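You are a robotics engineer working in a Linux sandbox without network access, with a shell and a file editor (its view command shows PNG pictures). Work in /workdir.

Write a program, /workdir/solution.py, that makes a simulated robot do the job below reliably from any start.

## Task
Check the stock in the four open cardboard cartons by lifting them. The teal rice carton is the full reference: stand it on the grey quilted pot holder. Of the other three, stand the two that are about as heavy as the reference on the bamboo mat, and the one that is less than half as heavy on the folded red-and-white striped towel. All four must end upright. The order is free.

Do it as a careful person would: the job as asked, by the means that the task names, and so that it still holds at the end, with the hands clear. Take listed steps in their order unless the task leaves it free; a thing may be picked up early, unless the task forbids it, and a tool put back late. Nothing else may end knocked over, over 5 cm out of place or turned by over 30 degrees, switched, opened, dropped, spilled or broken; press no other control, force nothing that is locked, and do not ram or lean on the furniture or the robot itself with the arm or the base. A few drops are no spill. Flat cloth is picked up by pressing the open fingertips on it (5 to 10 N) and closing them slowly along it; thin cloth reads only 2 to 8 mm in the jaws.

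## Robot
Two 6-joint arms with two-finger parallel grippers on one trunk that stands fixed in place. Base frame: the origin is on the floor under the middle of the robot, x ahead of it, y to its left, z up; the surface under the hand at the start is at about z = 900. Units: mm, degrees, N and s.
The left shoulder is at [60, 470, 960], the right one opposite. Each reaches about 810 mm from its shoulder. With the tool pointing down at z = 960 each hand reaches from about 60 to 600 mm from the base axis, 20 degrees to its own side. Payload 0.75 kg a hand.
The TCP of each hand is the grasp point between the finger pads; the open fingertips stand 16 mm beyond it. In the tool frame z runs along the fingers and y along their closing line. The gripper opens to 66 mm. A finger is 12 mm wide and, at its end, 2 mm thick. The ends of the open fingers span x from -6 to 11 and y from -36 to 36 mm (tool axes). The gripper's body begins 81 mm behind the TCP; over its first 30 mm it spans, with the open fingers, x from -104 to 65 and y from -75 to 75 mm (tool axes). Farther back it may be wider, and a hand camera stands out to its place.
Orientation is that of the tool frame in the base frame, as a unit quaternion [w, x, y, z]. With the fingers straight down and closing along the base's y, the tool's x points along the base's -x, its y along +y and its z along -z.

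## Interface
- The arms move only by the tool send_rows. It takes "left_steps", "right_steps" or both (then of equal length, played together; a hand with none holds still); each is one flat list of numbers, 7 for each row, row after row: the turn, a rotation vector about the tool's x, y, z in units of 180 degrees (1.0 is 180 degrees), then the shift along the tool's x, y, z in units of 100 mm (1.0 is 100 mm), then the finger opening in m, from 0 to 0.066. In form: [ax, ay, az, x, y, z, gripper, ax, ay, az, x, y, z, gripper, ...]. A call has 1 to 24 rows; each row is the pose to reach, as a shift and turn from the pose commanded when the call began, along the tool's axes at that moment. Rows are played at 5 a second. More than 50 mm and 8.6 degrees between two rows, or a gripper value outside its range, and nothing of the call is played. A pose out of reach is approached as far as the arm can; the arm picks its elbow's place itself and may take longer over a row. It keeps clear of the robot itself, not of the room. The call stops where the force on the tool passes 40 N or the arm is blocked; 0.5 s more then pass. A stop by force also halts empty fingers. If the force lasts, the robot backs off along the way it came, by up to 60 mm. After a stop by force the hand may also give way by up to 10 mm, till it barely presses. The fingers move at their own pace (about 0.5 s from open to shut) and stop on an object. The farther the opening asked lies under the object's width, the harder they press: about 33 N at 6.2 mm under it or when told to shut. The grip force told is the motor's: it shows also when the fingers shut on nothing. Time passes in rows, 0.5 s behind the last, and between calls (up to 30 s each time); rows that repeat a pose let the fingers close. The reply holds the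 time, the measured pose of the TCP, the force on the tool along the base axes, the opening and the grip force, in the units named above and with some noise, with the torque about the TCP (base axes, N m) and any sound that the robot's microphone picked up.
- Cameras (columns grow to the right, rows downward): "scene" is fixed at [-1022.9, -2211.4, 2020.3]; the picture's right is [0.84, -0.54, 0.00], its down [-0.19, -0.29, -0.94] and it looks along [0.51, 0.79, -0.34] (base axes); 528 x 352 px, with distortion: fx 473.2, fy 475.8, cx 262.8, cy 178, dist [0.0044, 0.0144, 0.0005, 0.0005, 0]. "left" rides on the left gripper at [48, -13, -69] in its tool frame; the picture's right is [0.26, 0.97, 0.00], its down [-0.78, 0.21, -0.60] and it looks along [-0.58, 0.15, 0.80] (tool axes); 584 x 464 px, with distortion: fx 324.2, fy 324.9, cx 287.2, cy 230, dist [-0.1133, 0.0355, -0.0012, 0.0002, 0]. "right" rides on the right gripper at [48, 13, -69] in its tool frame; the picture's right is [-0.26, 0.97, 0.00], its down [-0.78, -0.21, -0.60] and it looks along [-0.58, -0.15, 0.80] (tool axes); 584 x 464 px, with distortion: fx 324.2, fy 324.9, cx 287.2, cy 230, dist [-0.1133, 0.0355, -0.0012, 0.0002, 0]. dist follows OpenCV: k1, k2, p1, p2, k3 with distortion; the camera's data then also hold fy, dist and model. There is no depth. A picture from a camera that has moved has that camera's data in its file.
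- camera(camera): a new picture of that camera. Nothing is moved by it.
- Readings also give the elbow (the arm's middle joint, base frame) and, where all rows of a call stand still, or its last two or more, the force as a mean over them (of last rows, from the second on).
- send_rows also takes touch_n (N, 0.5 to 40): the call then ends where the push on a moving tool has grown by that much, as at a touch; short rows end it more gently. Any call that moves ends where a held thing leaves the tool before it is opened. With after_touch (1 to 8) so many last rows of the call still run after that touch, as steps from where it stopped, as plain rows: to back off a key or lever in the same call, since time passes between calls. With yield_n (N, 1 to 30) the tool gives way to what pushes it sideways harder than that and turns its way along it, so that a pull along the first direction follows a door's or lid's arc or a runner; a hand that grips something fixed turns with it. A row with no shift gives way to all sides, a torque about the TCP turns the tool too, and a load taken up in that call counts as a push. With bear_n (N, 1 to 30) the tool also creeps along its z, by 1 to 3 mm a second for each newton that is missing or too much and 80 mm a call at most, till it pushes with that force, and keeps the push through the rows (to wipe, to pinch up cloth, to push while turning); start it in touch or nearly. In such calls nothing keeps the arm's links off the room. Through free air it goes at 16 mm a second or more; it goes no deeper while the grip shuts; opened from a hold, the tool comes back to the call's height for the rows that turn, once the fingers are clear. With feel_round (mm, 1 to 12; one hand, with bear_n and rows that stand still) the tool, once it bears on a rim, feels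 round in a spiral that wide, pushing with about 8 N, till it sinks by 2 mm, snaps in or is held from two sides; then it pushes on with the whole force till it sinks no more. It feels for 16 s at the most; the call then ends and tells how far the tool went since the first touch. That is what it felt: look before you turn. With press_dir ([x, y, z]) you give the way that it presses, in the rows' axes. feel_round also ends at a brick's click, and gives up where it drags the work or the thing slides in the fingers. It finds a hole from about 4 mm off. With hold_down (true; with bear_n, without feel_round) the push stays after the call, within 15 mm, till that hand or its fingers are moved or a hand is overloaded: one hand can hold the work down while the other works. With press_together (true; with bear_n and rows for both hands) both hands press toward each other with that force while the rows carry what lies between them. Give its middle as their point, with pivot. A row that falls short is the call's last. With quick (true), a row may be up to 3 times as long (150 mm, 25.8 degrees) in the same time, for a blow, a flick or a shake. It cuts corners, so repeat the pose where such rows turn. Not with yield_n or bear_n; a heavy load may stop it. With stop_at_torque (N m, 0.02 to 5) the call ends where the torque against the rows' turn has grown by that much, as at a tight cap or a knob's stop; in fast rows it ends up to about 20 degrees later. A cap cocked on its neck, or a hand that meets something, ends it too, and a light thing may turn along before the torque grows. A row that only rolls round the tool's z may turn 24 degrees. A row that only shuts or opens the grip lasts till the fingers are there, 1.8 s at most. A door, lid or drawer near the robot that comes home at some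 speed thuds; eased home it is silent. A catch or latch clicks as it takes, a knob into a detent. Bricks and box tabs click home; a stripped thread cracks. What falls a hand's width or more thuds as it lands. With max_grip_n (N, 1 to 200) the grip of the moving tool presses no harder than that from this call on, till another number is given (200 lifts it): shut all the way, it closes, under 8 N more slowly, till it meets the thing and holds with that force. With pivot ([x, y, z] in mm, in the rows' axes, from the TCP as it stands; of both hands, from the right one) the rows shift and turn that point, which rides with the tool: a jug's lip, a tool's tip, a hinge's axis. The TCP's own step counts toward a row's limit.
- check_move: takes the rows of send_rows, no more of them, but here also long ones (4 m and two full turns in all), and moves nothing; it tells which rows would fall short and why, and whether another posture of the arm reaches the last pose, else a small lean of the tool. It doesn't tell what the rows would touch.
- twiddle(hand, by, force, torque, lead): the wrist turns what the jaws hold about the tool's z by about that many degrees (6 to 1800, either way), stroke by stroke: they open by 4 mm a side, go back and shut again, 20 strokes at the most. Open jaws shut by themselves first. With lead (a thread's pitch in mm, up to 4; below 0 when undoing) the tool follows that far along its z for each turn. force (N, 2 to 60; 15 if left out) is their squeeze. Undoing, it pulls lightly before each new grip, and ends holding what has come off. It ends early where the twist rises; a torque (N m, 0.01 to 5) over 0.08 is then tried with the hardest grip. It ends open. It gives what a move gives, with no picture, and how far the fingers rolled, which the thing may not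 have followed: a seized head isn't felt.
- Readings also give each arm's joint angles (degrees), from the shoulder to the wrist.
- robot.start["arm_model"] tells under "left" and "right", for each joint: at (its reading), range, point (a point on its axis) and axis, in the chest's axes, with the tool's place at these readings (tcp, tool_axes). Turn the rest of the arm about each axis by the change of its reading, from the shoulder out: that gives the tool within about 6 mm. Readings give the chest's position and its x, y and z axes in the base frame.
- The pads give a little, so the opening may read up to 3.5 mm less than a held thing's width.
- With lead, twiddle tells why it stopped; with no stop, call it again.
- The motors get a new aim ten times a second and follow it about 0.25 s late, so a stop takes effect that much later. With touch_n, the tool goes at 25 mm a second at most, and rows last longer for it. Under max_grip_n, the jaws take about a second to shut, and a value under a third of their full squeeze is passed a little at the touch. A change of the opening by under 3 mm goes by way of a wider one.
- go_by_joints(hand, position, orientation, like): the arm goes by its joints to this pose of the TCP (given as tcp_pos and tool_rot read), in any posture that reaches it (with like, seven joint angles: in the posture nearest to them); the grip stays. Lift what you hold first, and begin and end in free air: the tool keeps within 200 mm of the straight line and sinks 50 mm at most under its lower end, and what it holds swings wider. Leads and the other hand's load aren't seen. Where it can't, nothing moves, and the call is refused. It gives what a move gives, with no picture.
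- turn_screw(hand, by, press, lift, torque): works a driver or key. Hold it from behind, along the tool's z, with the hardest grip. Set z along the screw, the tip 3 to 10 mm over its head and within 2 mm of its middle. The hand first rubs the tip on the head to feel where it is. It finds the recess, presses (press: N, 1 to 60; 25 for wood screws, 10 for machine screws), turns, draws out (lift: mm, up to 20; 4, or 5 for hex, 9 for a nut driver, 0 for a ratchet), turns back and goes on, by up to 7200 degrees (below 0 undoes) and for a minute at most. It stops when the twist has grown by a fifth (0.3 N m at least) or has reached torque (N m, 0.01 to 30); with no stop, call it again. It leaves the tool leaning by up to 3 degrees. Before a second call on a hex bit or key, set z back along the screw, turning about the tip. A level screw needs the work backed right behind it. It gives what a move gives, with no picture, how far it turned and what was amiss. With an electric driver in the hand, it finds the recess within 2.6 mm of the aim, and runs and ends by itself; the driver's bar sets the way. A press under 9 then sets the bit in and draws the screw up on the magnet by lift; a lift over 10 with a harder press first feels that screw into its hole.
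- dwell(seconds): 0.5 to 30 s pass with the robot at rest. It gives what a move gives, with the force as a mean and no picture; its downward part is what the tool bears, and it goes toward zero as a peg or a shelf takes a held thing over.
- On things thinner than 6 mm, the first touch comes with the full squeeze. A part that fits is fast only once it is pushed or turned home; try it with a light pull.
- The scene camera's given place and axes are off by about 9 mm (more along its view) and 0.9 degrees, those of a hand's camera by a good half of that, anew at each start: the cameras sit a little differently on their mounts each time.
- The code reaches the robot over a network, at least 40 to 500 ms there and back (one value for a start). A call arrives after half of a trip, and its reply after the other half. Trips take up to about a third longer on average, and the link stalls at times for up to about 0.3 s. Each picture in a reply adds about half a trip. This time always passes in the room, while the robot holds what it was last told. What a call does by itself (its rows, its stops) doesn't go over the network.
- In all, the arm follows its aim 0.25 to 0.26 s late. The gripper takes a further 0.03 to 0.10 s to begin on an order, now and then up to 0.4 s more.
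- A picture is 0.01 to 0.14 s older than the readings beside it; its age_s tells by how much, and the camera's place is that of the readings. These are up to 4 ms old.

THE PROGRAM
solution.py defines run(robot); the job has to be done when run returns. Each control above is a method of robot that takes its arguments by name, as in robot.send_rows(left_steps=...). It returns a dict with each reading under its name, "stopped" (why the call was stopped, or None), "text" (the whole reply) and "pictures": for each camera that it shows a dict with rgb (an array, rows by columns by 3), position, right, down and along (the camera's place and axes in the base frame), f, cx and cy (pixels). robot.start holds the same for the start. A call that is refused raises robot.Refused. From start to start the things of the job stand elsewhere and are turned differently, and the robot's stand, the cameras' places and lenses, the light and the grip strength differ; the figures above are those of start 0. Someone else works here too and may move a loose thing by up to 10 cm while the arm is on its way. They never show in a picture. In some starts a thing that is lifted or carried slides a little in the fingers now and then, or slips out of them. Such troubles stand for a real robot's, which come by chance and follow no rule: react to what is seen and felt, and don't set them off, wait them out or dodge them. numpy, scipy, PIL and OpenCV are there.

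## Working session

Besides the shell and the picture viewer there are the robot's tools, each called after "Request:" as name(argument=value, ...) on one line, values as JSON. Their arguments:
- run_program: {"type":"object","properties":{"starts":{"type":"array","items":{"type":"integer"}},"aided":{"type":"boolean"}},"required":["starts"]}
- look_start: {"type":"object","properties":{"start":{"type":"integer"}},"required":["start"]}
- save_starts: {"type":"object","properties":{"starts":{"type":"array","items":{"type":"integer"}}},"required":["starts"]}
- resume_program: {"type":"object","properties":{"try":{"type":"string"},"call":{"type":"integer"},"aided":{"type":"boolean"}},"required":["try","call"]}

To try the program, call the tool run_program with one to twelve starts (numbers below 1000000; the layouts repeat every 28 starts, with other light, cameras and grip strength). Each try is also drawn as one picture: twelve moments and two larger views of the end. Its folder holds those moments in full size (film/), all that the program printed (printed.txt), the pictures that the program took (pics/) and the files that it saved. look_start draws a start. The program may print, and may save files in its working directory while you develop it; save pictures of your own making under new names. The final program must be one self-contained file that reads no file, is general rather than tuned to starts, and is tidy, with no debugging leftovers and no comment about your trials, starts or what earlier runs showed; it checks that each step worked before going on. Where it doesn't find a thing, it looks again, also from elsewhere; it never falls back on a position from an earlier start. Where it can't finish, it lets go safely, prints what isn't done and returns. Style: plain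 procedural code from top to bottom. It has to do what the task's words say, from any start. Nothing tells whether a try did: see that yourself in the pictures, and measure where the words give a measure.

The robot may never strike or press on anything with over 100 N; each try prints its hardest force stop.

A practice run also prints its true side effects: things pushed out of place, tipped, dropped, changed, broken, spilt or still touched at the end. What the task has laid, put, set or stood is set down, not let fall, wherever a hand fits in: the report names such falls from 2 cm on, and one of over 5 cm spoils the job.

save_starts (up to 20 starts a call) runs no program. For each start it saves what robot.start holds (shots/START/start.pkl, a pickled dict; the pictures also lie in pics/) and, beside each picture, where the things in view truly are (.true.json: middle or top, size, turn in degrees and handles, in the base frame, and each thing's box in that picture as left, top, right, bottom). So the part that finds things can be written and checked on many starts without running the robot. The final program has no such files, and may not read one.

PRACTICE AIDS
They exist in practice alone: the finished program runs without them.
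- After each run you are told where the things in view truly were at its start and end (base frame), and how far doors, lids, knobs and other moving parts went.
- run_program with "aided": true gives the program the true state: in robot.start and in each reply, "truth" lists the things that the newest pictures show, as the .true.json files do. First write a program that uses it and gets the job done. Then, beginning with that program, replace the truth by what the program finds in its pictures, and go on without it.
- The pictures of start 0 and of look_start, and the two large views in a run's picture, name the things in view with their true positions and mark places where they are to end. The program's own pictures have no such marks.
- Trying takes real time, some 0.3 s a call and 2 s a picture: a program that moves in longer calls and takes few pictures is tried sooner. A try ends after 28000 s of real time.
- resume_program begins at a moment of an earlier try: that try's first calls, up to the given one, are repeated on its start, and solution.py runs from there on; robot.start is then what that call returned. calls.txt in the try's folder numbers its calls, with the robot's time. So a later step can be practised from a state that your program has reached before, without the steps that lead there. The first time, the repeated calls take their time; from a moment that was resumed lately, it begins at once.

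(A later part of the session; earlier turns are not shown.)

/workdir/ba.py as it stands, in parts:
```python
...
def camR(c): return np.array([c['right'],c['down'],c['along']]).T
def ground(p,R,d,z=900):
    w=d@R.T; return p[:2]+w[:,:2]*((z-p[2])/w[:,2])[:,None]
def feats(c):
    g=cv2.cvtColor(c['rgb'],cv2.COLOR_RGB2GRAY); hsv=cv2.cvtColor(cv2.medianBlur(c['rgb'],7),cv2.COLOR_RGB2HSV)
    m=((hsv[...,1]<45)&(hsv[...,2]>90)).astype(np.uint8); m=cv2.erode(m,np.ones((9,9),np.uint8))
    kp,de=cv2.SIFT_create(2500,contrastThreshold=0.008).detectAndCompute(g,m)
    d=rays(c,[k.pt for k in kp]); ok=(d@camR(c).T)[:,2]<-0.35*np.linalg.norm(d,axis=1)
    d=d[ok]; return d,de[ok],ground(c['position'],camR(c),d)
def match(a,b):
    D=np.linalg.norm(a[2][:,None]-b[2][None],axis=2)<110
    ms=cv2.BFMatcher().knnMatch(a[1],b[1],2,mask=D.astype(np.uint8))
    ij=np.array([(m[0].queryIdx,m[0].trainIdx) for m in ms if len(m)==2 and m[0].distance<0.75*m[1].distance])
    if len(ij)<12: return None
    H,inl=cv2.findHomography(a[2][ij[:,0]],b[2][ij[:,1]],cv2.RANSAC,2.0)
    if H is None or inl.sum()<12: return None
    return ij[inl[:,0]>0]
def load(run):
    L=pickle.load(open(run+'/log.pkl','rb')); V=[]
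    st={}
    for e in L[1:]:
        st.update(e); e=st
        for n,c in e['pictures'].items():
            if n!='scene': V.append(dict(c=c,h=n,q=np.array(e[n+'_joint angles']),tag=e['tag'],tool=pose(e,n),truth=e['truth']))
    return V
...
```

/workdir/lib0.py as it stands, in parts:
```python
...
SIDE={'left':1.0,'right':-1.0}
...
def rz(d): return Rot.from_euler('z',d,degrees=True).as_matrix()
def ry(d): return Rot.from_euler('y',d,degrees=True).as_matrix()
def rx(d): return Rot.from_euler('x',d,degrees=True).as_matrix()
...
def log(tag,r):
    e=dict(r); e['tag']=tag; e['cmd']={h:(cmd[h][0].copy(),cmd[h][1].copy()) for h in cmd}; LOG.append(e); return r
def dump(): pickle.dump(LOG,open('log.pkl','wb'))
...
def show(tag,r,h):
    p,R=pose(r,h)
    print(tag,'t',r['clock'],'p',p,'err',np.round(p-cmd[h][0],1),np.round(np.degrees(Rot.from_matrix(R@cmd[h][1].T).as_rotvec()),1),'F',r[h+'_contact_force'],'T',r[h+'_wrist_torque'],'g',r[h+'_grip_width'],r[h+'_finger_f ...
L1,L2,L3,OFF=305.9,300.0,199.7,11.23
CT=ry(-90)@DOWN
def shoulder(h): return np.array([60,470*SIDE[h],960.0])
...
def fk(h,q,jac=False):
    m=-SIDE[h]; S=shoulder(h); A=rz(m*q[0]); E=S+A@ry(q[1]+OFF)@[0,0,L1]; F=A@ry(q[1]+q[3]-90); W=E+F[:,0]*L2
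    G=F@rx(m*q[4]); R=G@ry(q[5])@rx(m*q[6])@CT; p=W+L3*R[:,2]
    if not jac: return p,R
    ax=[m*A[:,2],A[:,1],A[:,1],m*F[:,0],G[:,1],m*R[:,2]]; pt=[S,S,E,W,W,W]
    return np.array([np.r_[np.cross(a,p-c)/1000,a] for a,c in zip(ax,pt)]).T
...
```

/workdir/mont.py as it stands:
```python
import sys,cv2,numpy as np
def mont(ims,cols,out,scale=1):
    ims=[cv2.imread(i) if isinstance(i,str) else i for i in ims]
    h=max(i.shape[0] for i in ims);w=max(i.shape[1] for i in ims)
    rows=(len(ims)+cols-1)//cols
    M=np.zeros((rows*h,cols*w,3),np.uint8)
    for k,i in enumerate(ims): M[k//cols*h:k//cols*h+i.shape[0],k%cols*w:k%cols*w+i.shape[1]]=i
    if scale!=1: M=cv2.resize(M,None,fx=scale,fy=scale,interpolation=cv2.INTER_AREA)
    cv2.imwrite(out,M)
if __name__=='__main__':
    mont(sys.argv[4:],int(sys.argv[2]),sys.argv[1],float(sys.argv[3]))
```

```bash
cd /workdir; cat > ba2.py <<'E'
from ba import *
def gtorque(h,q):
    m=-SIDE[h]; S=shoulder(h); A=rz(m*q[0]); E=S+A@ry(q[1]+OFF)@[0,0,L1]; F=A@ry(q[1]+q[3]-90); W=E+F[:,0]*L2
    G=F@rx(m*q[4]); R=G@ry(q[5])@rx(m*q[6])@CT
    ax=[m*A[:,2],A[:,1],A[:,1],m*F[:,0],G[:,1],m*R[:,2]]; pt=[S,S,E,W,W,W]
    ms=[((S+E)/2,0.8,1),((E+W)/2,0.75,2),(W+R[:,2]*85-R[:,0]*15,0.7,5)]
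    return np.array([sum(np.cross(c-p,[0,0,-9.8*mm])@a/1000 for c,mm,last in ms if j<=last) for j,(a,p) in enumerate(zip(ax,pt))])
def basis(v):
    # camera twist (mm, deg; world) per parameter
    h=v['h']; J=fk(h,v['q'],True); p,R=v['tool']; arm=v['c']['position']-p
    Bj=np.array([np.r_[np.radians(1)*(1000*c[:3]+np.cross(c[3:],arm)),c[3:]] for c in J.T]).T
    Bm=np.zeros((6,6)); Bm[:3,:3]=R; Bm[3:,3:]=R
    return np.c_[Bj,Bm,Bj*(gtorque(h,v['q'])/[1,5,3.5,.6,.6,.1])]
SIG=np.r_[[.7,.7,.7,2,2,3],[3,3,3,.35,.35,.35],[.1,.5,.5,.8,.8,.5]]
def solve(V,M,sv=(1,1,1,.2,.2,.2)):
    n=len(V); B=np.zeros((n,6,36+6*n))
    for i,v in enumerate(V):
        k=18*(v['h']=='right'); B[i,:,k:k+18]=basis(v)*SIG; B[i,:,36+6*i:42+6*i]=np.diag(sv)
    def cams(d): return [(v['c']['position']+d[:3],Rot.from_rotvec(np.radians(d[3:])).as_matrix()@camR(v['c'])) for v,d in zip(V,d)]
    def res(d):
        C=cams(d); out=[]
        for i,j,a,b in M:
            for i,j,a,b in((i,j,a,b),(j,i,b,a)):
                X=(np.c_[ground(*C[i],a),np.full(len(a),900)]-C[j][0])@C[j][1]; out.append((X[:,:2]/X[:,2:]-b[:,:2]).ravel()*324)
        return np.concatenate(out)
    x=np.zeros(B.shape[2]); Bf=B.reshape(6*n,-1)
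    for it in range(7):
        d=B@x; r=res(d); J=np.array([(res(d+e.reshape(n,6)*.01)-r)/.01 for e in np.eye(6*n)]).T@Bf
        w=1/np.sqrt(1+(r/(20 if it<2 else .7))**2)
        x-=np.linalg.solve(J.T@(J*w[:,None])+np.eye(len(x)),J.T@(w*r)+x)
    return x,B,cams(B@x),np.median(abs(r))
if __name__=='__main__':
  for run in sys.argv[1:]:
    V=load(run); M=pickle.load(open(run+'/matches.pkl','rb')); x,B,C,r=solve(V,M); print(run,r)
    print(x[:18]*SIG); print(x[18:36]*SIG)
    for i,v in enumerate(V):
        d=B[i]@x; y=x.copy(); y[6:12]=0; y[24:30]=0; e=B[i]@y; e[:3]+=np.cross(np.radians(e[3:]),v['tool'][0]-v['c']['position'])
        print(v['h'][0],v['tag'].ljust(10),d,'own',(B[i][:,36:]@x[36:]).round(2),'tcp',e[:3])
E
python3 ba2.py runs/008_start2 runs/009_start5 runs/009_start7
```

```text
runs/008_start2 0.20631338814897004
[ 0.  -0.   0.2  1.7 -2.   0.1  1.4 -2.5  0.8 -0.1 -0.1  0.   0.  -0.1  0.  -0.3  0.  -0.2]
[-0.5 -0.3  0.2 -0.4  0.5 -2.2 -1.   4.3  0.8 -0.  -0.2 -0.1  0.  -0.   0.2  0.2  0.1 -0.1]
l survey     [ 3.5 -6.1  2.2 -1.7 -1.7  0. ] own [-0.1 -0.2 -0.2  0.   0.   0. ] tcp [ 5.3 -5.7  2.4]
l survey     [ 3.  -4.3  5.3 -2.1 -1.1 -0.3] own [ 0.   0.4 -0.4 -0.   0.  -0.1] tcp [ 2.7 -5.6  4.8]
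l survey     [ 2.1 -3.8  7.3 -2.3 -0.2 -0.3] own [ 0.7 -0.1  0.1  0.   0.  -0.1] tcp [ 0.5 -5.6  6.8]
l survey     [-0.1 -4.2  6.4 -2.3  0.2 -0.6] own [ 0.2  1.   0.3 -0.  -0.  -0.1] tcp [-1.7 -5.4  5.6]
l near_frag  [-1.  -6.9 -0.6 -2.2 -0.2 -1. ] own [ 0.3  0.4  0.3 -0.1  0.1 -0. ] tcp [ 0.5 -7.8 -0.1]
l near_frag  [-1.3 -8.3 -1.2 -2.2 -0.  -0.5] own [ 0.4 -0.7 -0.1  0.1  0.1  0. ] tcp [-0.  -8.8 -0.9]
l near_past  [-2.7 -6.8 -2.1 -1.9 -0.2 -1.3] own [-0.6  0.1 -1.1 -0.  -0.1  0.1] tcp [-1.1 -7.9 -0.8]
l near_past  [-3.8 -6.7 -1.5 -2.2  0.  -0.9] own [-1.   0.5 -0.2 -0.1 -0.2 -0. ] tcp [-2.3 -7.6 -0.4]
r survey     [ 0.3 -0.7 -1.2 -0.8 -0.6  1.6] own [ 0.1  0.1 -0.2 -0.1 -0.   0.1] tcp [-2.5 -3.5 -1.7]
r survey     [ 2.5 -3.  -1.8 -1.3 -1.1  1.2] own [ 0.5 -0.1 -0.2 -0.1  0.   0.1] tcp [-0.7 -4.8 -2.1]
r survey     [ 6.  -4.6 -1.2 -1.4 -1.4  0.8] own [ 1.5 -0.5 -0.   0.   0.2  0. ] tcp [ 3.2 -6.4 -1.9]
r survey     [ 4.2 -3.2 -1.3 -0.8 -1.8  1. ] own [-0.6 -0.8 -0.1  0.1 -0.1 -0. ] tcp [ 2.3 -5.7 -1.6]
r near_dish  [ 4.  -2.8  0.  -1.3  0.2  1.2] own [-0.4 -0.5  0.1  0.1 -0.  -0.1] tcp [ 1.9 -6.3  0.7]
r near_dish  [ 4.1 -2.5 -0.8 -1.4  0.2  1.3] own [-0.2  0.2 -0.5  0.  -0.1 -0.1] tcp [ 2.2 -6.   0.2]
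r near_tea   [ 0.1 -2.3 -0.8 -0.6  0.1  1.8] own [-0.8  0.1 -0.   0.1 -0.1  0.1] tcp [-0.7 -5.9 -0. ]
runs/009_start5 0.2510308122822558
[ 0.1  0.9 -0.6 -1.3 -2.4 -3.1 -0.5  5.3  2.   0.1  0.4 -0.   0.  -0.6 -0.1 -0.1  1.2 -0.8]
[-1.9  0.1  0.2  3.  -1.9  3.7 -3.2  0.2 -5.4  0.3  0.   0.   0.  -0.2  0.2 -0.6 -0.2  0.1]
l survey     [ 5.9  4.5 -5.3  0.5 -3.1 -1.3] own [ 1.7 -0.6  1.3 -0.   0.   0.3] tcp [13.2  2.   0.6]
l survey     [ 0.2 -0.3 -1.6 -0.5 -3.8 -1. ] own [ 0.7  1.1  0.6  0.1 -0.1  0. ] tcp [10.4 -0.7  2.2]
l survey     [-8.3 -1.8 -4.5 -0.2 -5.  -1.2] own [-5.6 -0.6 -2.6 -0.  -0.6 -0.4] tcp [ 2.4 -1.4  1.3]
l survey     [ 0.8  0.3  0.9 -1.4 -3.4 -1.2] own [3.4 1.2 2.3 0.  0.5 0. ] tcp [10.  -2.3  5.4]
l near_frag  [ 6.4  3.6 -3.5 -1.  -2.  -2.6] own [-0.4  0.1 -0.8  0.1  0.   0. ] tcp [ 7.7 -5.1  0.7]
l near_frag  [ 6.9  3.4 -3.6 -0.9 -2.1 -2.9] own [-0.5 -0.1 -1.1  0.2  0.1  0. ] tcp [ 8.4 -5.5  0.5]
l near_past  [ 4.1  3.9 -0.7 -0.5 -1.8 -3. ] own [-0.2 -0.1 -1.5 -0.1 -0.2 -0. ] tcp [ 5.9 -5.7  3.3]
l near_past  [ 5.1  3.5  0.9 -0.7 -1.4 -3.5] own [ 0.7  0.7 -0.3 -0.2  0.1 -0. ] tcp [ 6.9 -6.8  4.2]
r survey     [10.  -5.4  7.4  3.1  0.3 -4.3] own [ 0.2 -1.1 -0.4  0.1  0.   0. ] tcp [7.3 0.8 3.3]
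r survey     [  8.8 -11.3   8.3   3.6   2.4  -3.2] own [-0.4 -0.8 -0.3 -0.  -0.1  0. ] tcp [ 5.2 -0.7  6.2]
r survey     [ 12.7 -15.1   9.8   4.3   3.5  -2.9] own [1.3 0.1 0.5 0.1 0.1 0.1] tcp [ 9.  -4.2  8.9]
r survey     [13.2 -9.7  9.7  3.1  3.8 -3.1] own [-0.2  0.1  0.8 -0.1  0.   0.1] tcp [ 7.2 -0.1  7.4]
r near_dish  [10.9  3.8  6.3  3.   1.4 -3.7] own [-0.6 -0.1  0.1  0.   0.1 -0. ] tcp [ 7.2  2.8 -1.9]
r near_dish  [10.9  4.3  5.6  3.2  1.5 -4.4] own [-0.2  0.3 -0.1  0.  -0.1 -0. ] tcp [ 6.6  2.4 -2.8]
r near_tea   [11.3  2.8  4.7  2.7  0.9 -5.1] own [ 0.1 -0.4 -0.6 -0.1 -0.1  0. ] tcp [ 5.5  2.2 -2.2]
runs/009_start7 0.2361082561762339
[-0.3 -0.2  0.4 -0.   0.5 -0.8  4.3  3.3  3.4  0.2 -0.4 -0.   0.  -0.2  0.   0.9  0.1  0.2]
[ 1.  -0.  -0.1 -1.6 -0.7 -4.  -2.6 -5.1  0.2  0.1 -0.3 -0.   0.   0.1 -0.1  0.3  0.1  0.1]
l survey     [-7.9  0.  -4.5  0.6 -0.  -0.2] own [-0.4  0.1  0.1  0.1  0.1 -0.1] tcp [-3.2  2.2 -1.4]
l survey     [-5.8 -2.1 -2.3  0.9 -0.4  0.1] own [-0.3  0.1 -0.2 -0.  -0.   0.1] tcp [-1.4  3.5 -1.4]
l survey     [-3.9 -2.8 -2.2  1.  -0.3  0.2] own [ 0.8 -0.8 -0.9  0.   0.2 -0. ] tcp [ 0.3  3.2 -1.7]
l survey     [-4.3 -1.2 -2.2  0.7 -0.6  0.2] own [ 0.6 -0.3 -0.5 -0.1 -0.   0.1] tcp [ 1.   3.5 -1.1]
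l near_frag  [-0.1 10.1 -1.6 -0.2  0.2 -0.4] own [-0.   1.2  1.1 -0.2  0.1 -0. ] tcp [-0.9  5.1  2.1]
l near_frag  [-0.6  9.1 -2.5 -0.  -0.  -0.6] own [-0.4 -0.   0.2 -0.1 -0.1 -0.1] tcp [-1.1  4.1  1.2]
l near_past  [-1.1  6.2 -4.2  0.5  0.4 -0.3] own [-0.2 -0.8  0.  -0.   0.1  0.1] tcp [-0.2  2.7  0.1]
l near_past  [-1.   8.  -4.3  0.4  0.4 -0.4] own [ 0.2  0.8 -0.1 -0.1 -0.  -0.1] tcp [-0.1  4.3 -0.1]
r survey     [-2.1 -5.1 -4.9 -1.9 -2.5  3.2] own [ 0.1 -0.1  0.7 -0.1  0.1  0.1] tcp [ 2.2 -0.6 -0.5]
r survey     [-7.5  0.6 -4.3 -1.3 -3.4  2.6] own [-0.4 -0.2 -0.1  0.   0.1  0. ] tcp [ 1.1  2.5 -0.8]
r survey     [-8.5  3.3 -6.  -1.8 -4.1  2. ] own [-0.1 -0.  -0.3  0.  -0.  -0. ] tcp [-0.1  4.1 -0.9]
r survey     [-8.5  0.7 -5.  -0.6 -3.9  2.5] own [ 0.4  0.5 -0.6  0.   0.1 -0. ] tcp [-0.2  4.1 -0.7]
r near_dish  [ 1.8 -4.7  0.6 -0.6 -2.   4.2] own [ 0.1 -0.1  0.6  0.1 -0.   0. ] tcp [0.1 3.5 2. ]
r near_dish  [ 2.3 -4.9  0.1 -0.7 -2.   4.6] own [ 0.2 -0.1 -0.   0.1 -0.   0. ] tcp [0.6 3.7 1.7]
r near_tea   [ 1.1 -5.7 -1.1 -0.9 -1.8  4.8] own [-0.5 -0.2 -0.3 -0.1 -0.   0. ] tcp [1.6 2.3 0.5]
```

```bash
cd /workdir; cat > ba3.py <<'E'
from ba2 import *
import glob
from scipy.optimize import minimize
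def prep(run):
    V=load(run); F=[feats(v['c']) for v in V]; M=[]
    for i in range(len(V)):
        for j in range(i):
            ij=match(F[i],F[j])
            if ij is not None: ij=ij[np.linspace(0,len(ij)-1,min(len(ij),60)).astype(int)]; M.append((i,j,F[i][0][ij[:,0]],F[j][0][ij[:,1]]))
    x,B,C,_=solve(V,M,(3,3,3,.7,.7,.7)); n=len(V); d=B@x
    def res(d):
        C=[(v['c']['position']+d[:3],Rot.from_rotvec(np.radians(d[3:])).as_matrix()@camR(v['c'])) for v,d in zip(V,d)]; out=[]
        for i,j,a,b in M:
            for i,j,a,b in((i,j,a,b),(j,i,b,a)):
                X=(np.c_[ground(*C[i],a),np.full(len(a),900)]-C[j][0])@C[j][1]; out.append((X[:,:2]/X[:,2:]-b[:,:2]).ravel()*324)
        return np.concatenate(out)
    r=res(d); J=np.array([(res(d+e.reshape(n,6)*.01)-r)/.01 for e in np.eye(6*n)]).T; w=1/(1+(r/.7)**2)/.8**2
    H=J.T@(J*w[:,None]); g=H@d.ravel()-J.T@(w*r)
    for v in V: v['c']={k:a for k,a in v['c'].items() if k!='rgb'}
    return V,H,g
if not os.path.exists('lin.pkl'): pickle.dump([prep(os.path.dirname(f)) for f in sorted(glob.glob('runs/00[89]*/log.pkl'))],open('lin.pkl','wb'))
D=pickle.load(open('lin.pkl','rb'))
def full(v):
    b=basis(v); Bj=b[:,:6]; p,R=v['tool']; arm=v['c']['position']-p; g=gtorque(v['h'],v['q'])
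    Bt=np.array([np.r_[np.radians(1)*np.cross(a,arm),a] for a in R.T]).T
    q=np.radians(np.delete(v['q'],2))
    Bb=np.array([np.r_[np.radians(1)*np.cross(a,v['c']['position']-shoulder(v['h'])),a] for a in np.eye(3)[:2]]).T
    return np.c_[b,Bj*np.tanh(g/.03),Bt,Bj*q,Bb]
names=['off']*6+['mount']*6+['flex']*6+['play']*6+['tcp']*3+['gain']*6+['base']*2+['ownj']*6+['own']*2
BB=[[full(v) for v in V] for V,_,_ in D]; K=BB[0][0].shape[1]
def nll(ls):
    s=np.exp(ls); tot=0; grad=np.zeros(len(s))
    for (V,H,g),Bs in zip(D,BB):
        n=len(V); B=np.zeros((n,6,2*K+12*n)); idx=np.r_[np.arange(K),np.arange(K),np.tile(np.r_[K+np.arange(6),[K+6]*3,[K+7]*3],n)]
        for i,v in enumerate(V):
            k=K*(v['h']=='right'); B[i,:,k:k+K]=Bs[i]; B[i,:,2*K+12*i:2*K+12*i+12]=np.c_[Bs[i][:,:6],np.eye(6)]
        B=B.reshape(6*n,-1)*s[idx]; A=B.T@H@B+np.eye(B.shape[1]); b=B.T@g; Ai=np.linalg.inv(A); m=Ai@b
        tot+=.5*np.linalg.slogdet(A)[1]-.5*b@m; np.add.at(grad,idx,1-np.diag(Ai)-m*m)
    return tot,grad
r=minimize(nll,np.full(K+8,-.5),jac=True,method='L-BFGS-B',bounds=[(-5,2.5)]*(K+8),options=dict(maxiter=80,ftol=1e-13))
np.set_printoptions(precision=2)
for nm in dict.fromkeys(names): print(nm,np.exp(r.x)[[i for i,a in enumerate(names) if a==nm]])
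E
time python3 ba3.py
```

```text
off [1.09 0.94 0.01 2.34 1.3  1.89]
mount [6.25 3.78 9.07 0.01 0.02 0.04]
flex [0.61 0.03 1.51 1.18 0.56 0.01]
play [0.61 0.94 0.01 0.01 0.01 0.01]
tcp [0.47 0.4  1.1 ]
gain [0.01 1.47 0.01 0.01 0.01 0.01]
base [1.15 1.09]
ownj [0.01 0.01 0.01 0.01 0.01 0.35]
own [3.56 0.27]
real	1m28.027s
user	1m46.708s
sys	0m5.755s
```

```bash
cd /workdir; mkdir -p src; cat > src/1_base.py <<'E'
"""Weigh four open cartons by lifting them and stand each on the pad that its weight calls for.

The hand cameras survey the counter; its speckles calibrate the cameras and the arms. Each carton
is pinched by a long wall, weighed against the empty hand, carried low and set down by touch.
Units are mm, degrees and N. A place on the counter is (x, y, yaw); a pose is (position, axes).
"""
from types import SimpleNamespace

import cv2
import numpy as np
from scipy.spatial.transform import Rotation

COUNTER = 900.0
REFERENCE = "rice"
CARTONS = ("rice", "pasta", "tablets", "tea")
PADS = ("mat", "towel", "pot holder")
SIZE = {"rice": (115, 48, 170), "pasta": (122, 56, 190), "tablets": (150, 72, 175),
        "tea": (140, 66, 78), "mat": (420, 280, 5), "towel": (158, 162, 16),
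        "pot holder": (180, 180, 11)}
MOUTH = {"rice": (103, 36), "pasta": (109, 43), "tablets": (133, 55), "tea": (124, 50)}
WORK_AREA = ((200, 820), (-720, 720))

SIDE = {"left": 1.0, "right": -1.0}
UPPER_ARM, FOREARM, HAND_LENGTH, ELBOW_CRANK = 305.9, 300.0, 199.7, 11.23
JOINT_LOW = np.array([-100, -60, 25, -150, 12, -168])
JOINT_HIGH = np.array([120, 66, 150, 150, 122, 168])
UP = np.array([0.0, 0.0, 1.0])
TOOL_AHEAD = np.array([[0.0, 0, 1], [0, 1, 0], [-1, 0, 0]])
JAWS_WIDE = 66.0


# ---------------------------------------------------------------- geometry and kinematics

def turn(axis, degrees):
    """Rotation matrices about base axis 0, 1 or 2, for one angle or an array of them."""
    angle = np.radians(degrees)
    i, j = (axis + 1) % 3, (axis + 2) % 3
    matrix = np.zeros(np.shape(angle) + (3, 3))
    matrix[..., axis, axis] = 1
    matrix[..., i, i] = matrix[..., j, j] = np.cos(angle)
    matrix[..., j, i] = np.sin(angle)
    matrix[..., i, j] = -np.sin(angle)
    return matrix


def from_rotvec(degrees):
    return Rotation.from_rotvec(degrees, degrees=True).as_matrix()


def to_rotvec(matrix):
    return Rotation.from_matrix(matrix).as_rotvec(degrees=True)


def wrap(degrees, period=360):
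    return (degrees + period / 2) % period - period / 2


def grid(*axes):
    return np.stack(np.meshgrid(*axes, indexing="ij"), -1).reshape(-1, len(axes)).astype(float)


def placed(points, places):
    """Points of a thing's own frame (origin under its middle) in the base frame, for each place."""
    places = np.asarray(places, float)
    origin = places * [1, 1, 0] + COUNTER * UP
    return points @ turn(2, -places[..., 2]) + origin[..., None, :]


def seen_from(points, place):
    """Points of the base frame in the own frame of a thing at that place."""
    return (points - [place[0], place[1], COUNTER]) @ turn(2, place[2])


def shoulder(hand):
    return np.array([60.0, 470.0 * SIDE[hand], 960.0])


def joints_for(hand, position, axes):
    """Joint angles for tool poses. Out of reach, the elbow comes out straight."""
    wrist = position - HAND_LENGTH * axes[..., 2] - shoulder(hand)
    bearing = np.degrees(np.arctan2(wrist[..., 1], wrist[..., 0]))
    rise = np.arctan2(wrist[..., 2], np.hypot(wrist[..., 0], wrist[..., 1]))
    reach = np.clip(np.linalg.norm(wrist, axis=-1), 50, UPPER_ARM + FOREARM - 0.01)
    excess = UPPER_ARM ** 2 - FOREARM ** 2
    upper = np.degrees(rise + np.arccos((reach ** 2 + excess) / (2 * UPPER_ARM * reach)))
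    fore = np.degrees(rise - np.arccos((reach ** 2 - excess) / (2 * FOREARM * reach)))
    rest = turn(1, fore) @ turn(2, -bearing) @ axes @ TOOL_AHEAD.T
    twist = np.degrees(np.arctan2(rest[..., 1, 0], -rest[..., 2, 0]))
    pitch = np.degrees(np.arccos(np.clip(rest[..., 0, 0], -1, 1)))
    roll = np.degrees(np.arctan2(rest[..., 0, 1], rest[..., 0, 2]))
    sign = -SIDE[hand]
    return np.stack([sign * bearing, 90 - upper - ELBOW_CRANK, upper + ELBOW_CRANK - fore,
                     sign * twist, pitch, sign * roll], -1)


def joint_margin(joints):
    return np.minimum(joints - JOINT_LOW, JOINT_HIGH - joints).min(-1)


def arm_at(hand, joints):
    """Elbow, wrist, tool pose and joint axes for one set of joint angles or an array of them."""
    q = np.moveaxis(np.asarray(joints, float), -1, 0)
    sign = -SIDE[hand]
    base = turn(2, sign * q[0])
    fore = base @ turn(1, q[1] + q[2] - 90) @ turn(0, sign * q[3])
    axes = fore @ turn(1, q[4]) @ turn(0, sign * q[5]) @ TOOL_AHEAD
    elbow = shoulder(hand) + UPPER_ARM * (base @ turn(1, q[1] + ELBOW_CRANK))[..., 2]
    wrist = elbow + FOREARM * fore[..., 0]
    hinges = [base[..., 2], base[..., 1], base[..., 1], fore[..., 0], fore[..., 1], axes[..., 2]]
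    return SimpleNamespace(elbow=elbow, wrist=wrist, tcp=wrist + HAND_LENGTH * axes[..., 2],
                           axes=axes, hinges=hinges)


E
cat > src/2_calib.py <<'E'
# ---------------------------------------------------------------- pictures and calibration

def error_basis(hand, joints, point):
    """Shift and turn of a point on the hand for one unit of each unknown of that arm.

    The unknowns are the joints' offsets, their give under the arm's weight, a twist of the
    fingers and, in the last six columns, the camera's seat on its mount.
    """
    arm = arm_at(hand, joints)
    pivots = [shoulder(hand)] * 2 + [arm.elbow] + [arm.wrist] * 3
    hand_middle = (arm.wrist + arm.tcp) / 2

    def about(axis, pivot):
        return np.r_[np.radians(1) * np.cross(axis, point - pivot), axis]

    hinges = np.array([about(axis, pivot) for axis, pivot in zip(arm.hinges, pivots)])
    levers = np.array([np.cross(UP, hand_middle - pivot) @ axis
                       for axis, pivot in zip(arm.hinges, pivots)])
    offsets = hinges.T * [0.7, 0.6, 0.6, 2, 1.5, 2.5]
    give = (hinges.T * levers)[:, 1:5] / [800, 500, 100, 100]
    twist = np.array([about(axis, arm.tcp) for axis in arm.axes.T]).T * 0.5
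    mount = np.kron(np.diag([3.0, 0.35]), arm.axes)
    return np.hstack([offsets, give, twist, mount])


def pixel_rays(view, pixels):
    flat = cv2.undistortPoints(np.reshape(pixels, (-1, 1, 2)).astype(float), view.lens, view.dist)
    return np.c_[flat[:, 0], np.ones(len(flat))]


def project(view, points):
    """Column, row and depth of base-frame points in a view."""
    local = ((points - view.eye) @ view.axes).astype(np.float32)
    depth = local[..., 2]
    x, y = (np.clip(local[..., k] / np.maximum(depth, 1), -2, 2) for k in (0, 1))
    k1, k2, p1, p2 = (float(k) for k in view.dist[:4])
    r2 = x * x + y * y
    gain = 1 + r2 * (k1 + r2 * k2) + 2 * (p1 * y + p2 * x)
    (fx, _, cx), (_, fy, cy) = view.lens[:2].tolist()
    return fx * (x * gain + p2 * r2) + cx, fy * (y * gain + p1 * r2) + cy, depth


def on_counter(eye, directions):
    return eye + directions * (COUNTER - eye[..., 2:]) / np.minimum(directions[..., 2:], -1e-3)


def ramp(values, zero, one):
    return np.clip((values - zero) / (one - zero), 0, 1)


def colour_maps(view):
    """Soft colour classes of a view's pixels, with the bare counter as the white reference."""
    rgb = cv2.GaussianBlur(view.rgb.astype(np.float32), (0, 0), 0.8) + 1
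    spots = on_counter(view.eye, view.rays @ view.axes.T)
    near = (abs(spots[..., 0] - 500) < 250) & (abs(spots[..., 1]) < 600)
    sample = rgb[::2, ::2]
    pale = (sample.min(-1) > 0.75 * sample.max(-1)) & (sample.min(-1) > 80)
    chosen = next((mask for mask in (pale & near, pale) if mask.sum() > 300), None)
    white = np.full(3, 180.0) if chosen is None else np.percentile(sample[chosen], 60, axis=0)
    balanced = (rgb / white).astype(np.float32)
    hue, saturation, value = cv2.split(cv2.cvtColor(balanced, cv2.COLOR_RGB2HSV))
    vivid = ramp(saturation, 0.15, 0.3) * ramp(saturation * value, 0.04, 0.09)

    def band(low, high):
        return vivid * ramp(abs(wrap(hue - (low + high) / 2)) - (high - low) / 2, 6, -2)

    maps = {"rice": band(165, 200), "pasta": band(75, 150), "tablets": band(210, 245),
            "towel": band(-25, 10), "mat": band(27, 60) * ramp(value, 0.45, 0.65),
            "tea": (1 - vivid) * ramp(value, 0.35, 0.55),
            "pot holder": ramp(saturation, 0.3, 0.2) * ramp(value, 0.15, 0.3) * ramp(value, 0.9, 0.7)}
    printed = maps["rice"] + maps["pasta"] + maps["tablets"] + maps["towel"]
    maps["hollow"] = (1 - printed) * ramp(value, 0.75, 0.45)
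    maps["light"] = np.log(value + 0.1) + printed
    maps["value"] = value
    return maps


def make_view(picture, hand=None, joints=None):
    """A picture with its camera, its colour classes and, for a hand's camera, the counter's speckles."""
    view = SimpleNamespace(rgb=np.ascontiguousarray(picture["rgb"], np.uint8), hand=hand, links=[])
    view.lens = np.array([[picture["f"], 0, picture["cx"]],
                          [0, picture.get("fy", picture["f"]), picture["cy"]], [0, 0, 1]])
    view.dist = np.array(picture.get("dist", np.zeros(5)), float)
    view.eye = view.read_eye = np.array(picture["position"], float)
    view.axes = view.read_axes = np.array([picture["right"], picture["down"], picture["along"]]).T
    rows, columns = np.mgrid[:view.rgb.shape[0]:2, :view.rgb.shape[1]:2]
    view.rays = pixel_rays(view, np.stack([columns, rows], -1)).reshape(rows.shape + (3,))
    view.maps = colour_maps(view)
    if hand:
        view.basis = error_basis(hand, joints, view.eye)
        view.own_error = np.zeros(6)
        find_speckles(view)
    return view


def find_speckles(view):
    bare = cv2.medianBlur((view.maps["tea"] > 0.9).astype(np.uint8), 7)
    grey = cv2.cvtColor(view.rgb, cv2.COLOR_RGB2GRAY)
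    keys, marks = cv2.SIFT_create(2500, contrastThreshold=0.008).detectAndCompute(
        grey, cv2.erode(bare, np.ones((9, 9), np.uint8)))
    view.speckles, view.marks = np.zeros((0, 3)), None
    if keys:
        rays = pixel_rays(view, [key.pt for key in keys])
        steep = (rays @ view.axes.T)[:, 2] < -0.35 * np.linalg.norm(rays, axis=1)
        view.speckles, view.marks = rays[steep], marks[steep]


def link_views(view, other):
    """Note in view.links the rays of the speckles that both views show."""
    if min(len(view.speckles), len(other.speckles)) < 20:
        return
    here, there = (on_counter(v.eye, v.speckles @ v.axes.T)[:, :2].astype(np.float32)
                   for v in (view, other))
    close = np.hypot(here[:, :1] - there[:, 0], here[:, 1:] - there[:, 1]) < 130
    nearest = cv2.BFMatcher().knnMatch(view.marks, other.marks, 2, mask=close.astype(np.uint8))
    pairs = np.array([(m[0].queryIdx, m[0].trainIdx) for m in nearest
                      if len(m) == 2 and m[0].distance < 0.75 * m[1].distance])
    if len(pairs) < 15:
        return
    _, agree = cv2.findHomography(here[pairs[:, 0]], there[pairs[:, 1]], cv2.RANSAC, 2.0)
    if agree is not None and agree.sum() >= 15:
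        pairs = pairs[agree[:, 0] > 0]
        pairs = pairs[::1 + len(pairs) // 60]
        view.links.append((other, view.speckles[pairs[:, 0]], other.speckles[pairs[:, 1]]))


def correct_view(view, arm_error):
    change = view.basis @ arm_error + view.own_error * VIEW_SLACK
    view.eye = view.read_eye + change[:3]
    view.axes = from_rotvec(change[3:]) @ view.read_axes


def calibrate(views, arm_errors):
    """Adjust the arms' unknowns and the views till the shared speckles meet on the counter."""
    order = {id(view): k for k, view in enumerate(views)}
    links = [(view, other, a, b) for view in views for other, a, b in view.links if id(other) in order]
    links += [(other, view, b, a) for view, other, a, b in links]
    unknowns = np.concatenate([arm_errors["left"], arm_errors["right"]] + [v.own_error for v in views])
    effect = np.zeros((len(views), 6, len(unknowns)))
    for k, view in enumerate(views):
        shared, own = ARM_UNKNOWNS * (view.hand == "right"), 2 * ARM_UNKNOWNS + 6 * k
        effect[k, :, shared:shared + ARM_UNKNOWNS] = view.basis
        effect[k, :, own:own + 6] = np.diag(VIEW_SLACK)
    nudges = np.vstack([np.zeros(12), np.eye(12) * 0.01]).reshape(13, 2, 6)
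    shifts = nudges[:, :, None, :3]
    turns = from_rotvec(nudges[..., 3:].reshape(-1, 3)).reshape(13, 2, 3, 3)
    for tolerance in (30, 10, 4, 2, 1, 0.7, 0.7, 0.7):
        normal, gradient = np.eye(len(unknowns)), unknowns.copy()
        for view, other, rays, other_rays in links:
            directions = rays @ (turns[:, 0] @ view.axes).transpose(0, 2, 1)
            spots = on_counter(view.eye + shifts[:, 0], directions)
            local = (spots - other.eye - shifts[:, 1]) @ (turns[:, 1] @ other.axes)
            miss = (local[..., :2] / local[..., 2:] - other_rays[:, :2]) * other.lens[0, 0]
            weight = np.repeat(1 / (1 + (miss[0] ** 2).sum(-1) / tolerance ** 2), 2)
            slope = (miss[1:] - miss[0]).reshape(12, -1) / 0.01
            both = np.vstack([effect[order[id(view)]], effect[order[id(other)]]])
            normal += both.T @ ((slope * weight) @ slope.T) @ both
            gradient += both.T @ (slope @ (weight * miss[0].ravel()))
        unknowns = unknowns - np.linalg.solve(normal, gradient)
        arm_errors["left"], arm_errors["right"] = unknowns[:2 * ARM_UNKNOWNS].reshape(2, -1)
        for view, own in zip(views, unknowns[2 * ARM_UNKNOWNS:].reshape(-1, 6)):
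            view.own_error = own
            correct_view(view, arm_errors[view.hand])


E
sed -i 's/^JAWS_WIDE = 66.0/JAWS_WIDE = 66.0\nARM_UNKNOWNS = 19\nVIEW_SLACK = np.array([1.2, 1.2, 1.2, 0.3, 0.3, 0.3])/' src/1_base.py
cat > dev.py <<'E'
import glob,pickle,time,sys,os
import numpy as np
np.set_printoptions(suppress=True,precision=1,linewidth=170)
exec(''.join(open(f).read() for f in sorted(glob.glob('/workdir/src/*.py'))))
from mont import mont
NAMES={'frag':'rice','past':'pasta','dish':'tablets','tea ':'tea','bamb':'mat','fold':'towel','pot ':'pot holder'}
def truth(t):
    o={}
    for x in t:
        n=NAMES.get(x['name'][:4])
        if n and 'yaw' in x:
            p=np.array([x['centre'][0],x['centre'][1],x['yaw']])
            if n=='pot holder': p[:2]+=(turn(2,p[2])@[0,-9.5,0])[:2]
            o[n]=p
    return o
def loadviews(run):
    L=pickle.load(open(run+'/log.pkl','rb')); st={}; V=[]
    for e in L:
        st.update(e)
        for n,c in e['pictures'].items():
            if n!='scene' and e['tag']!='start':
                v=make_view(c,n,np.delete(st[n+'_joint angles'],2)); v.tag=e['tag']; v.truth=truth(e['truth']); v.q=np.delete(st[n+'_joint angles'],2); V.append(v)
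    return V
def calibrated(run):
    V=loadviews(run); err={h:np.zeros(ARM_UNKNOWNS) for h in SIDE}; S=[v for v in V if v.tag=='survey']
    for i,v in enumerate(S):
        for o in S[:i]: link_views(v,o)
    calibrate(S,err)
    return V,S,err
def ortho(v,place,z,half=(110,70),k=2):
    P=placed(np.c_[grid(np.arange(-half[1],half[1],1/k),np.arange(-half[0],half[0],1/k))[:,::-1],np.full(4*half[0]*half[1]*k*k,z)],place)
    u,w,d=project(v,P); sh=(2*half[1]*k,2*half[0]*k)
    return cv2.remap(v.rgb[...,::-1],u.reshape(sh),w.reshape(sh),cv2.INTER_LINEAR)
E
cat > t1.py <<'E'
from dev import *
ims=[]
for run in ('runs/009_start5','runs/009_start20'):
    t=time.time(); V,S,err=calibrated(run); print(time.time()-t,err)
    for v in S: print(v.own_error,len(v.links))
    for n,vs in (('rice',(1,3)),('pasta',(3,7)),('tablets',(3,7)),('tea',(5,7))):
        for i in vs:
            im=ortho(S[i],S[i].truth[n],SIZE[n][2]); a,b=MOUTH[n]
            cv2.rectangle(im,(220-a,140-b),(220+a,140+b),(0,0,255),1); ims.append(im)
mont(ims,4,'v/a.png')
E
python3 t1.py
```

```text
1.6952898502349854 {'left': array([-0.3, -0. ,  0.2,  0.5, -1.2,  1. , -0.2,  0.1,  0.1, -0.1,  0.3,  0.3,  0.2, -0.7,  1. ,  0.9,  0.1,  0.2,  0.1]), 'right': array([-1.5,  0.3,  0. ,  1.4, -1. ,  1.6,  0.1, -0. , -0.3,  0.1, -0.1,  0.1,  0.3, -0.5,  0.4, -0.5, -0.1, -0. ,  0.2])}
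[-0.1  0.  -0.3  0.2 -0.2  0.3] 0
[ 0.4  0.4 -0.3 -0.1 -0.1  0.1] 1
[-0.2 -0.2  0.  -0.1  0.  -0.3] 2
[-0.3  0.1 -0.1 -0.2 -0.  -0.1] 3
[ 0.2 -0.1  0.   0.3 -0.2 -0.3] 0
[-0.2 -0.1 -0.1  0.2  0.2  0.1] 2
[ 0.3 -0.3  0.2  0.1  0.1  0.1] 4
[-0.1  0.3 -0.  -0.3 -0.1  0. ] 6
1.8067171573638916 {'left': array([ 0.8,  0.2, -0. , -1. ,  0.6,  0.3, -0.2, -0.1, -0.3,  0.4,  0.4,  0.3,  0.1, -0.5, -0.2, -1. ,  0.3,  0.1,  0.1]), 'right': array([-1.3, -0.5,  0.3,  1.1,  0.3, -0.7, -0.3,  0.1, -0.2, -0.1,  0.5,  0.6, -0.1, -0.4,  0. ,  0.1,  0.3,  0.4, -0.1])}
[-0.   0.   0.4 -0.4  0.1  0.2] 0
[ 0.4  0.2 -0.1 -0.  -0.  -0. ] 1
[-0.3  0.4  0.4 -0.1 -0.1 -0. ] 2
[-0.2 -0.3 -0.6  0.3 -0.1 -0.2] 3
[-0.5  0.1 -0.2 -0.1 -0.3  0.1] 0
[ 0.6 -0.  -0.2  0.   0.2  0.1] 4
[-0.2 -0.  -0.  -0.  -0.   0.1] 5
[ 0.2 -0.4  0.1  0.4  0.3  0.1] 6
```

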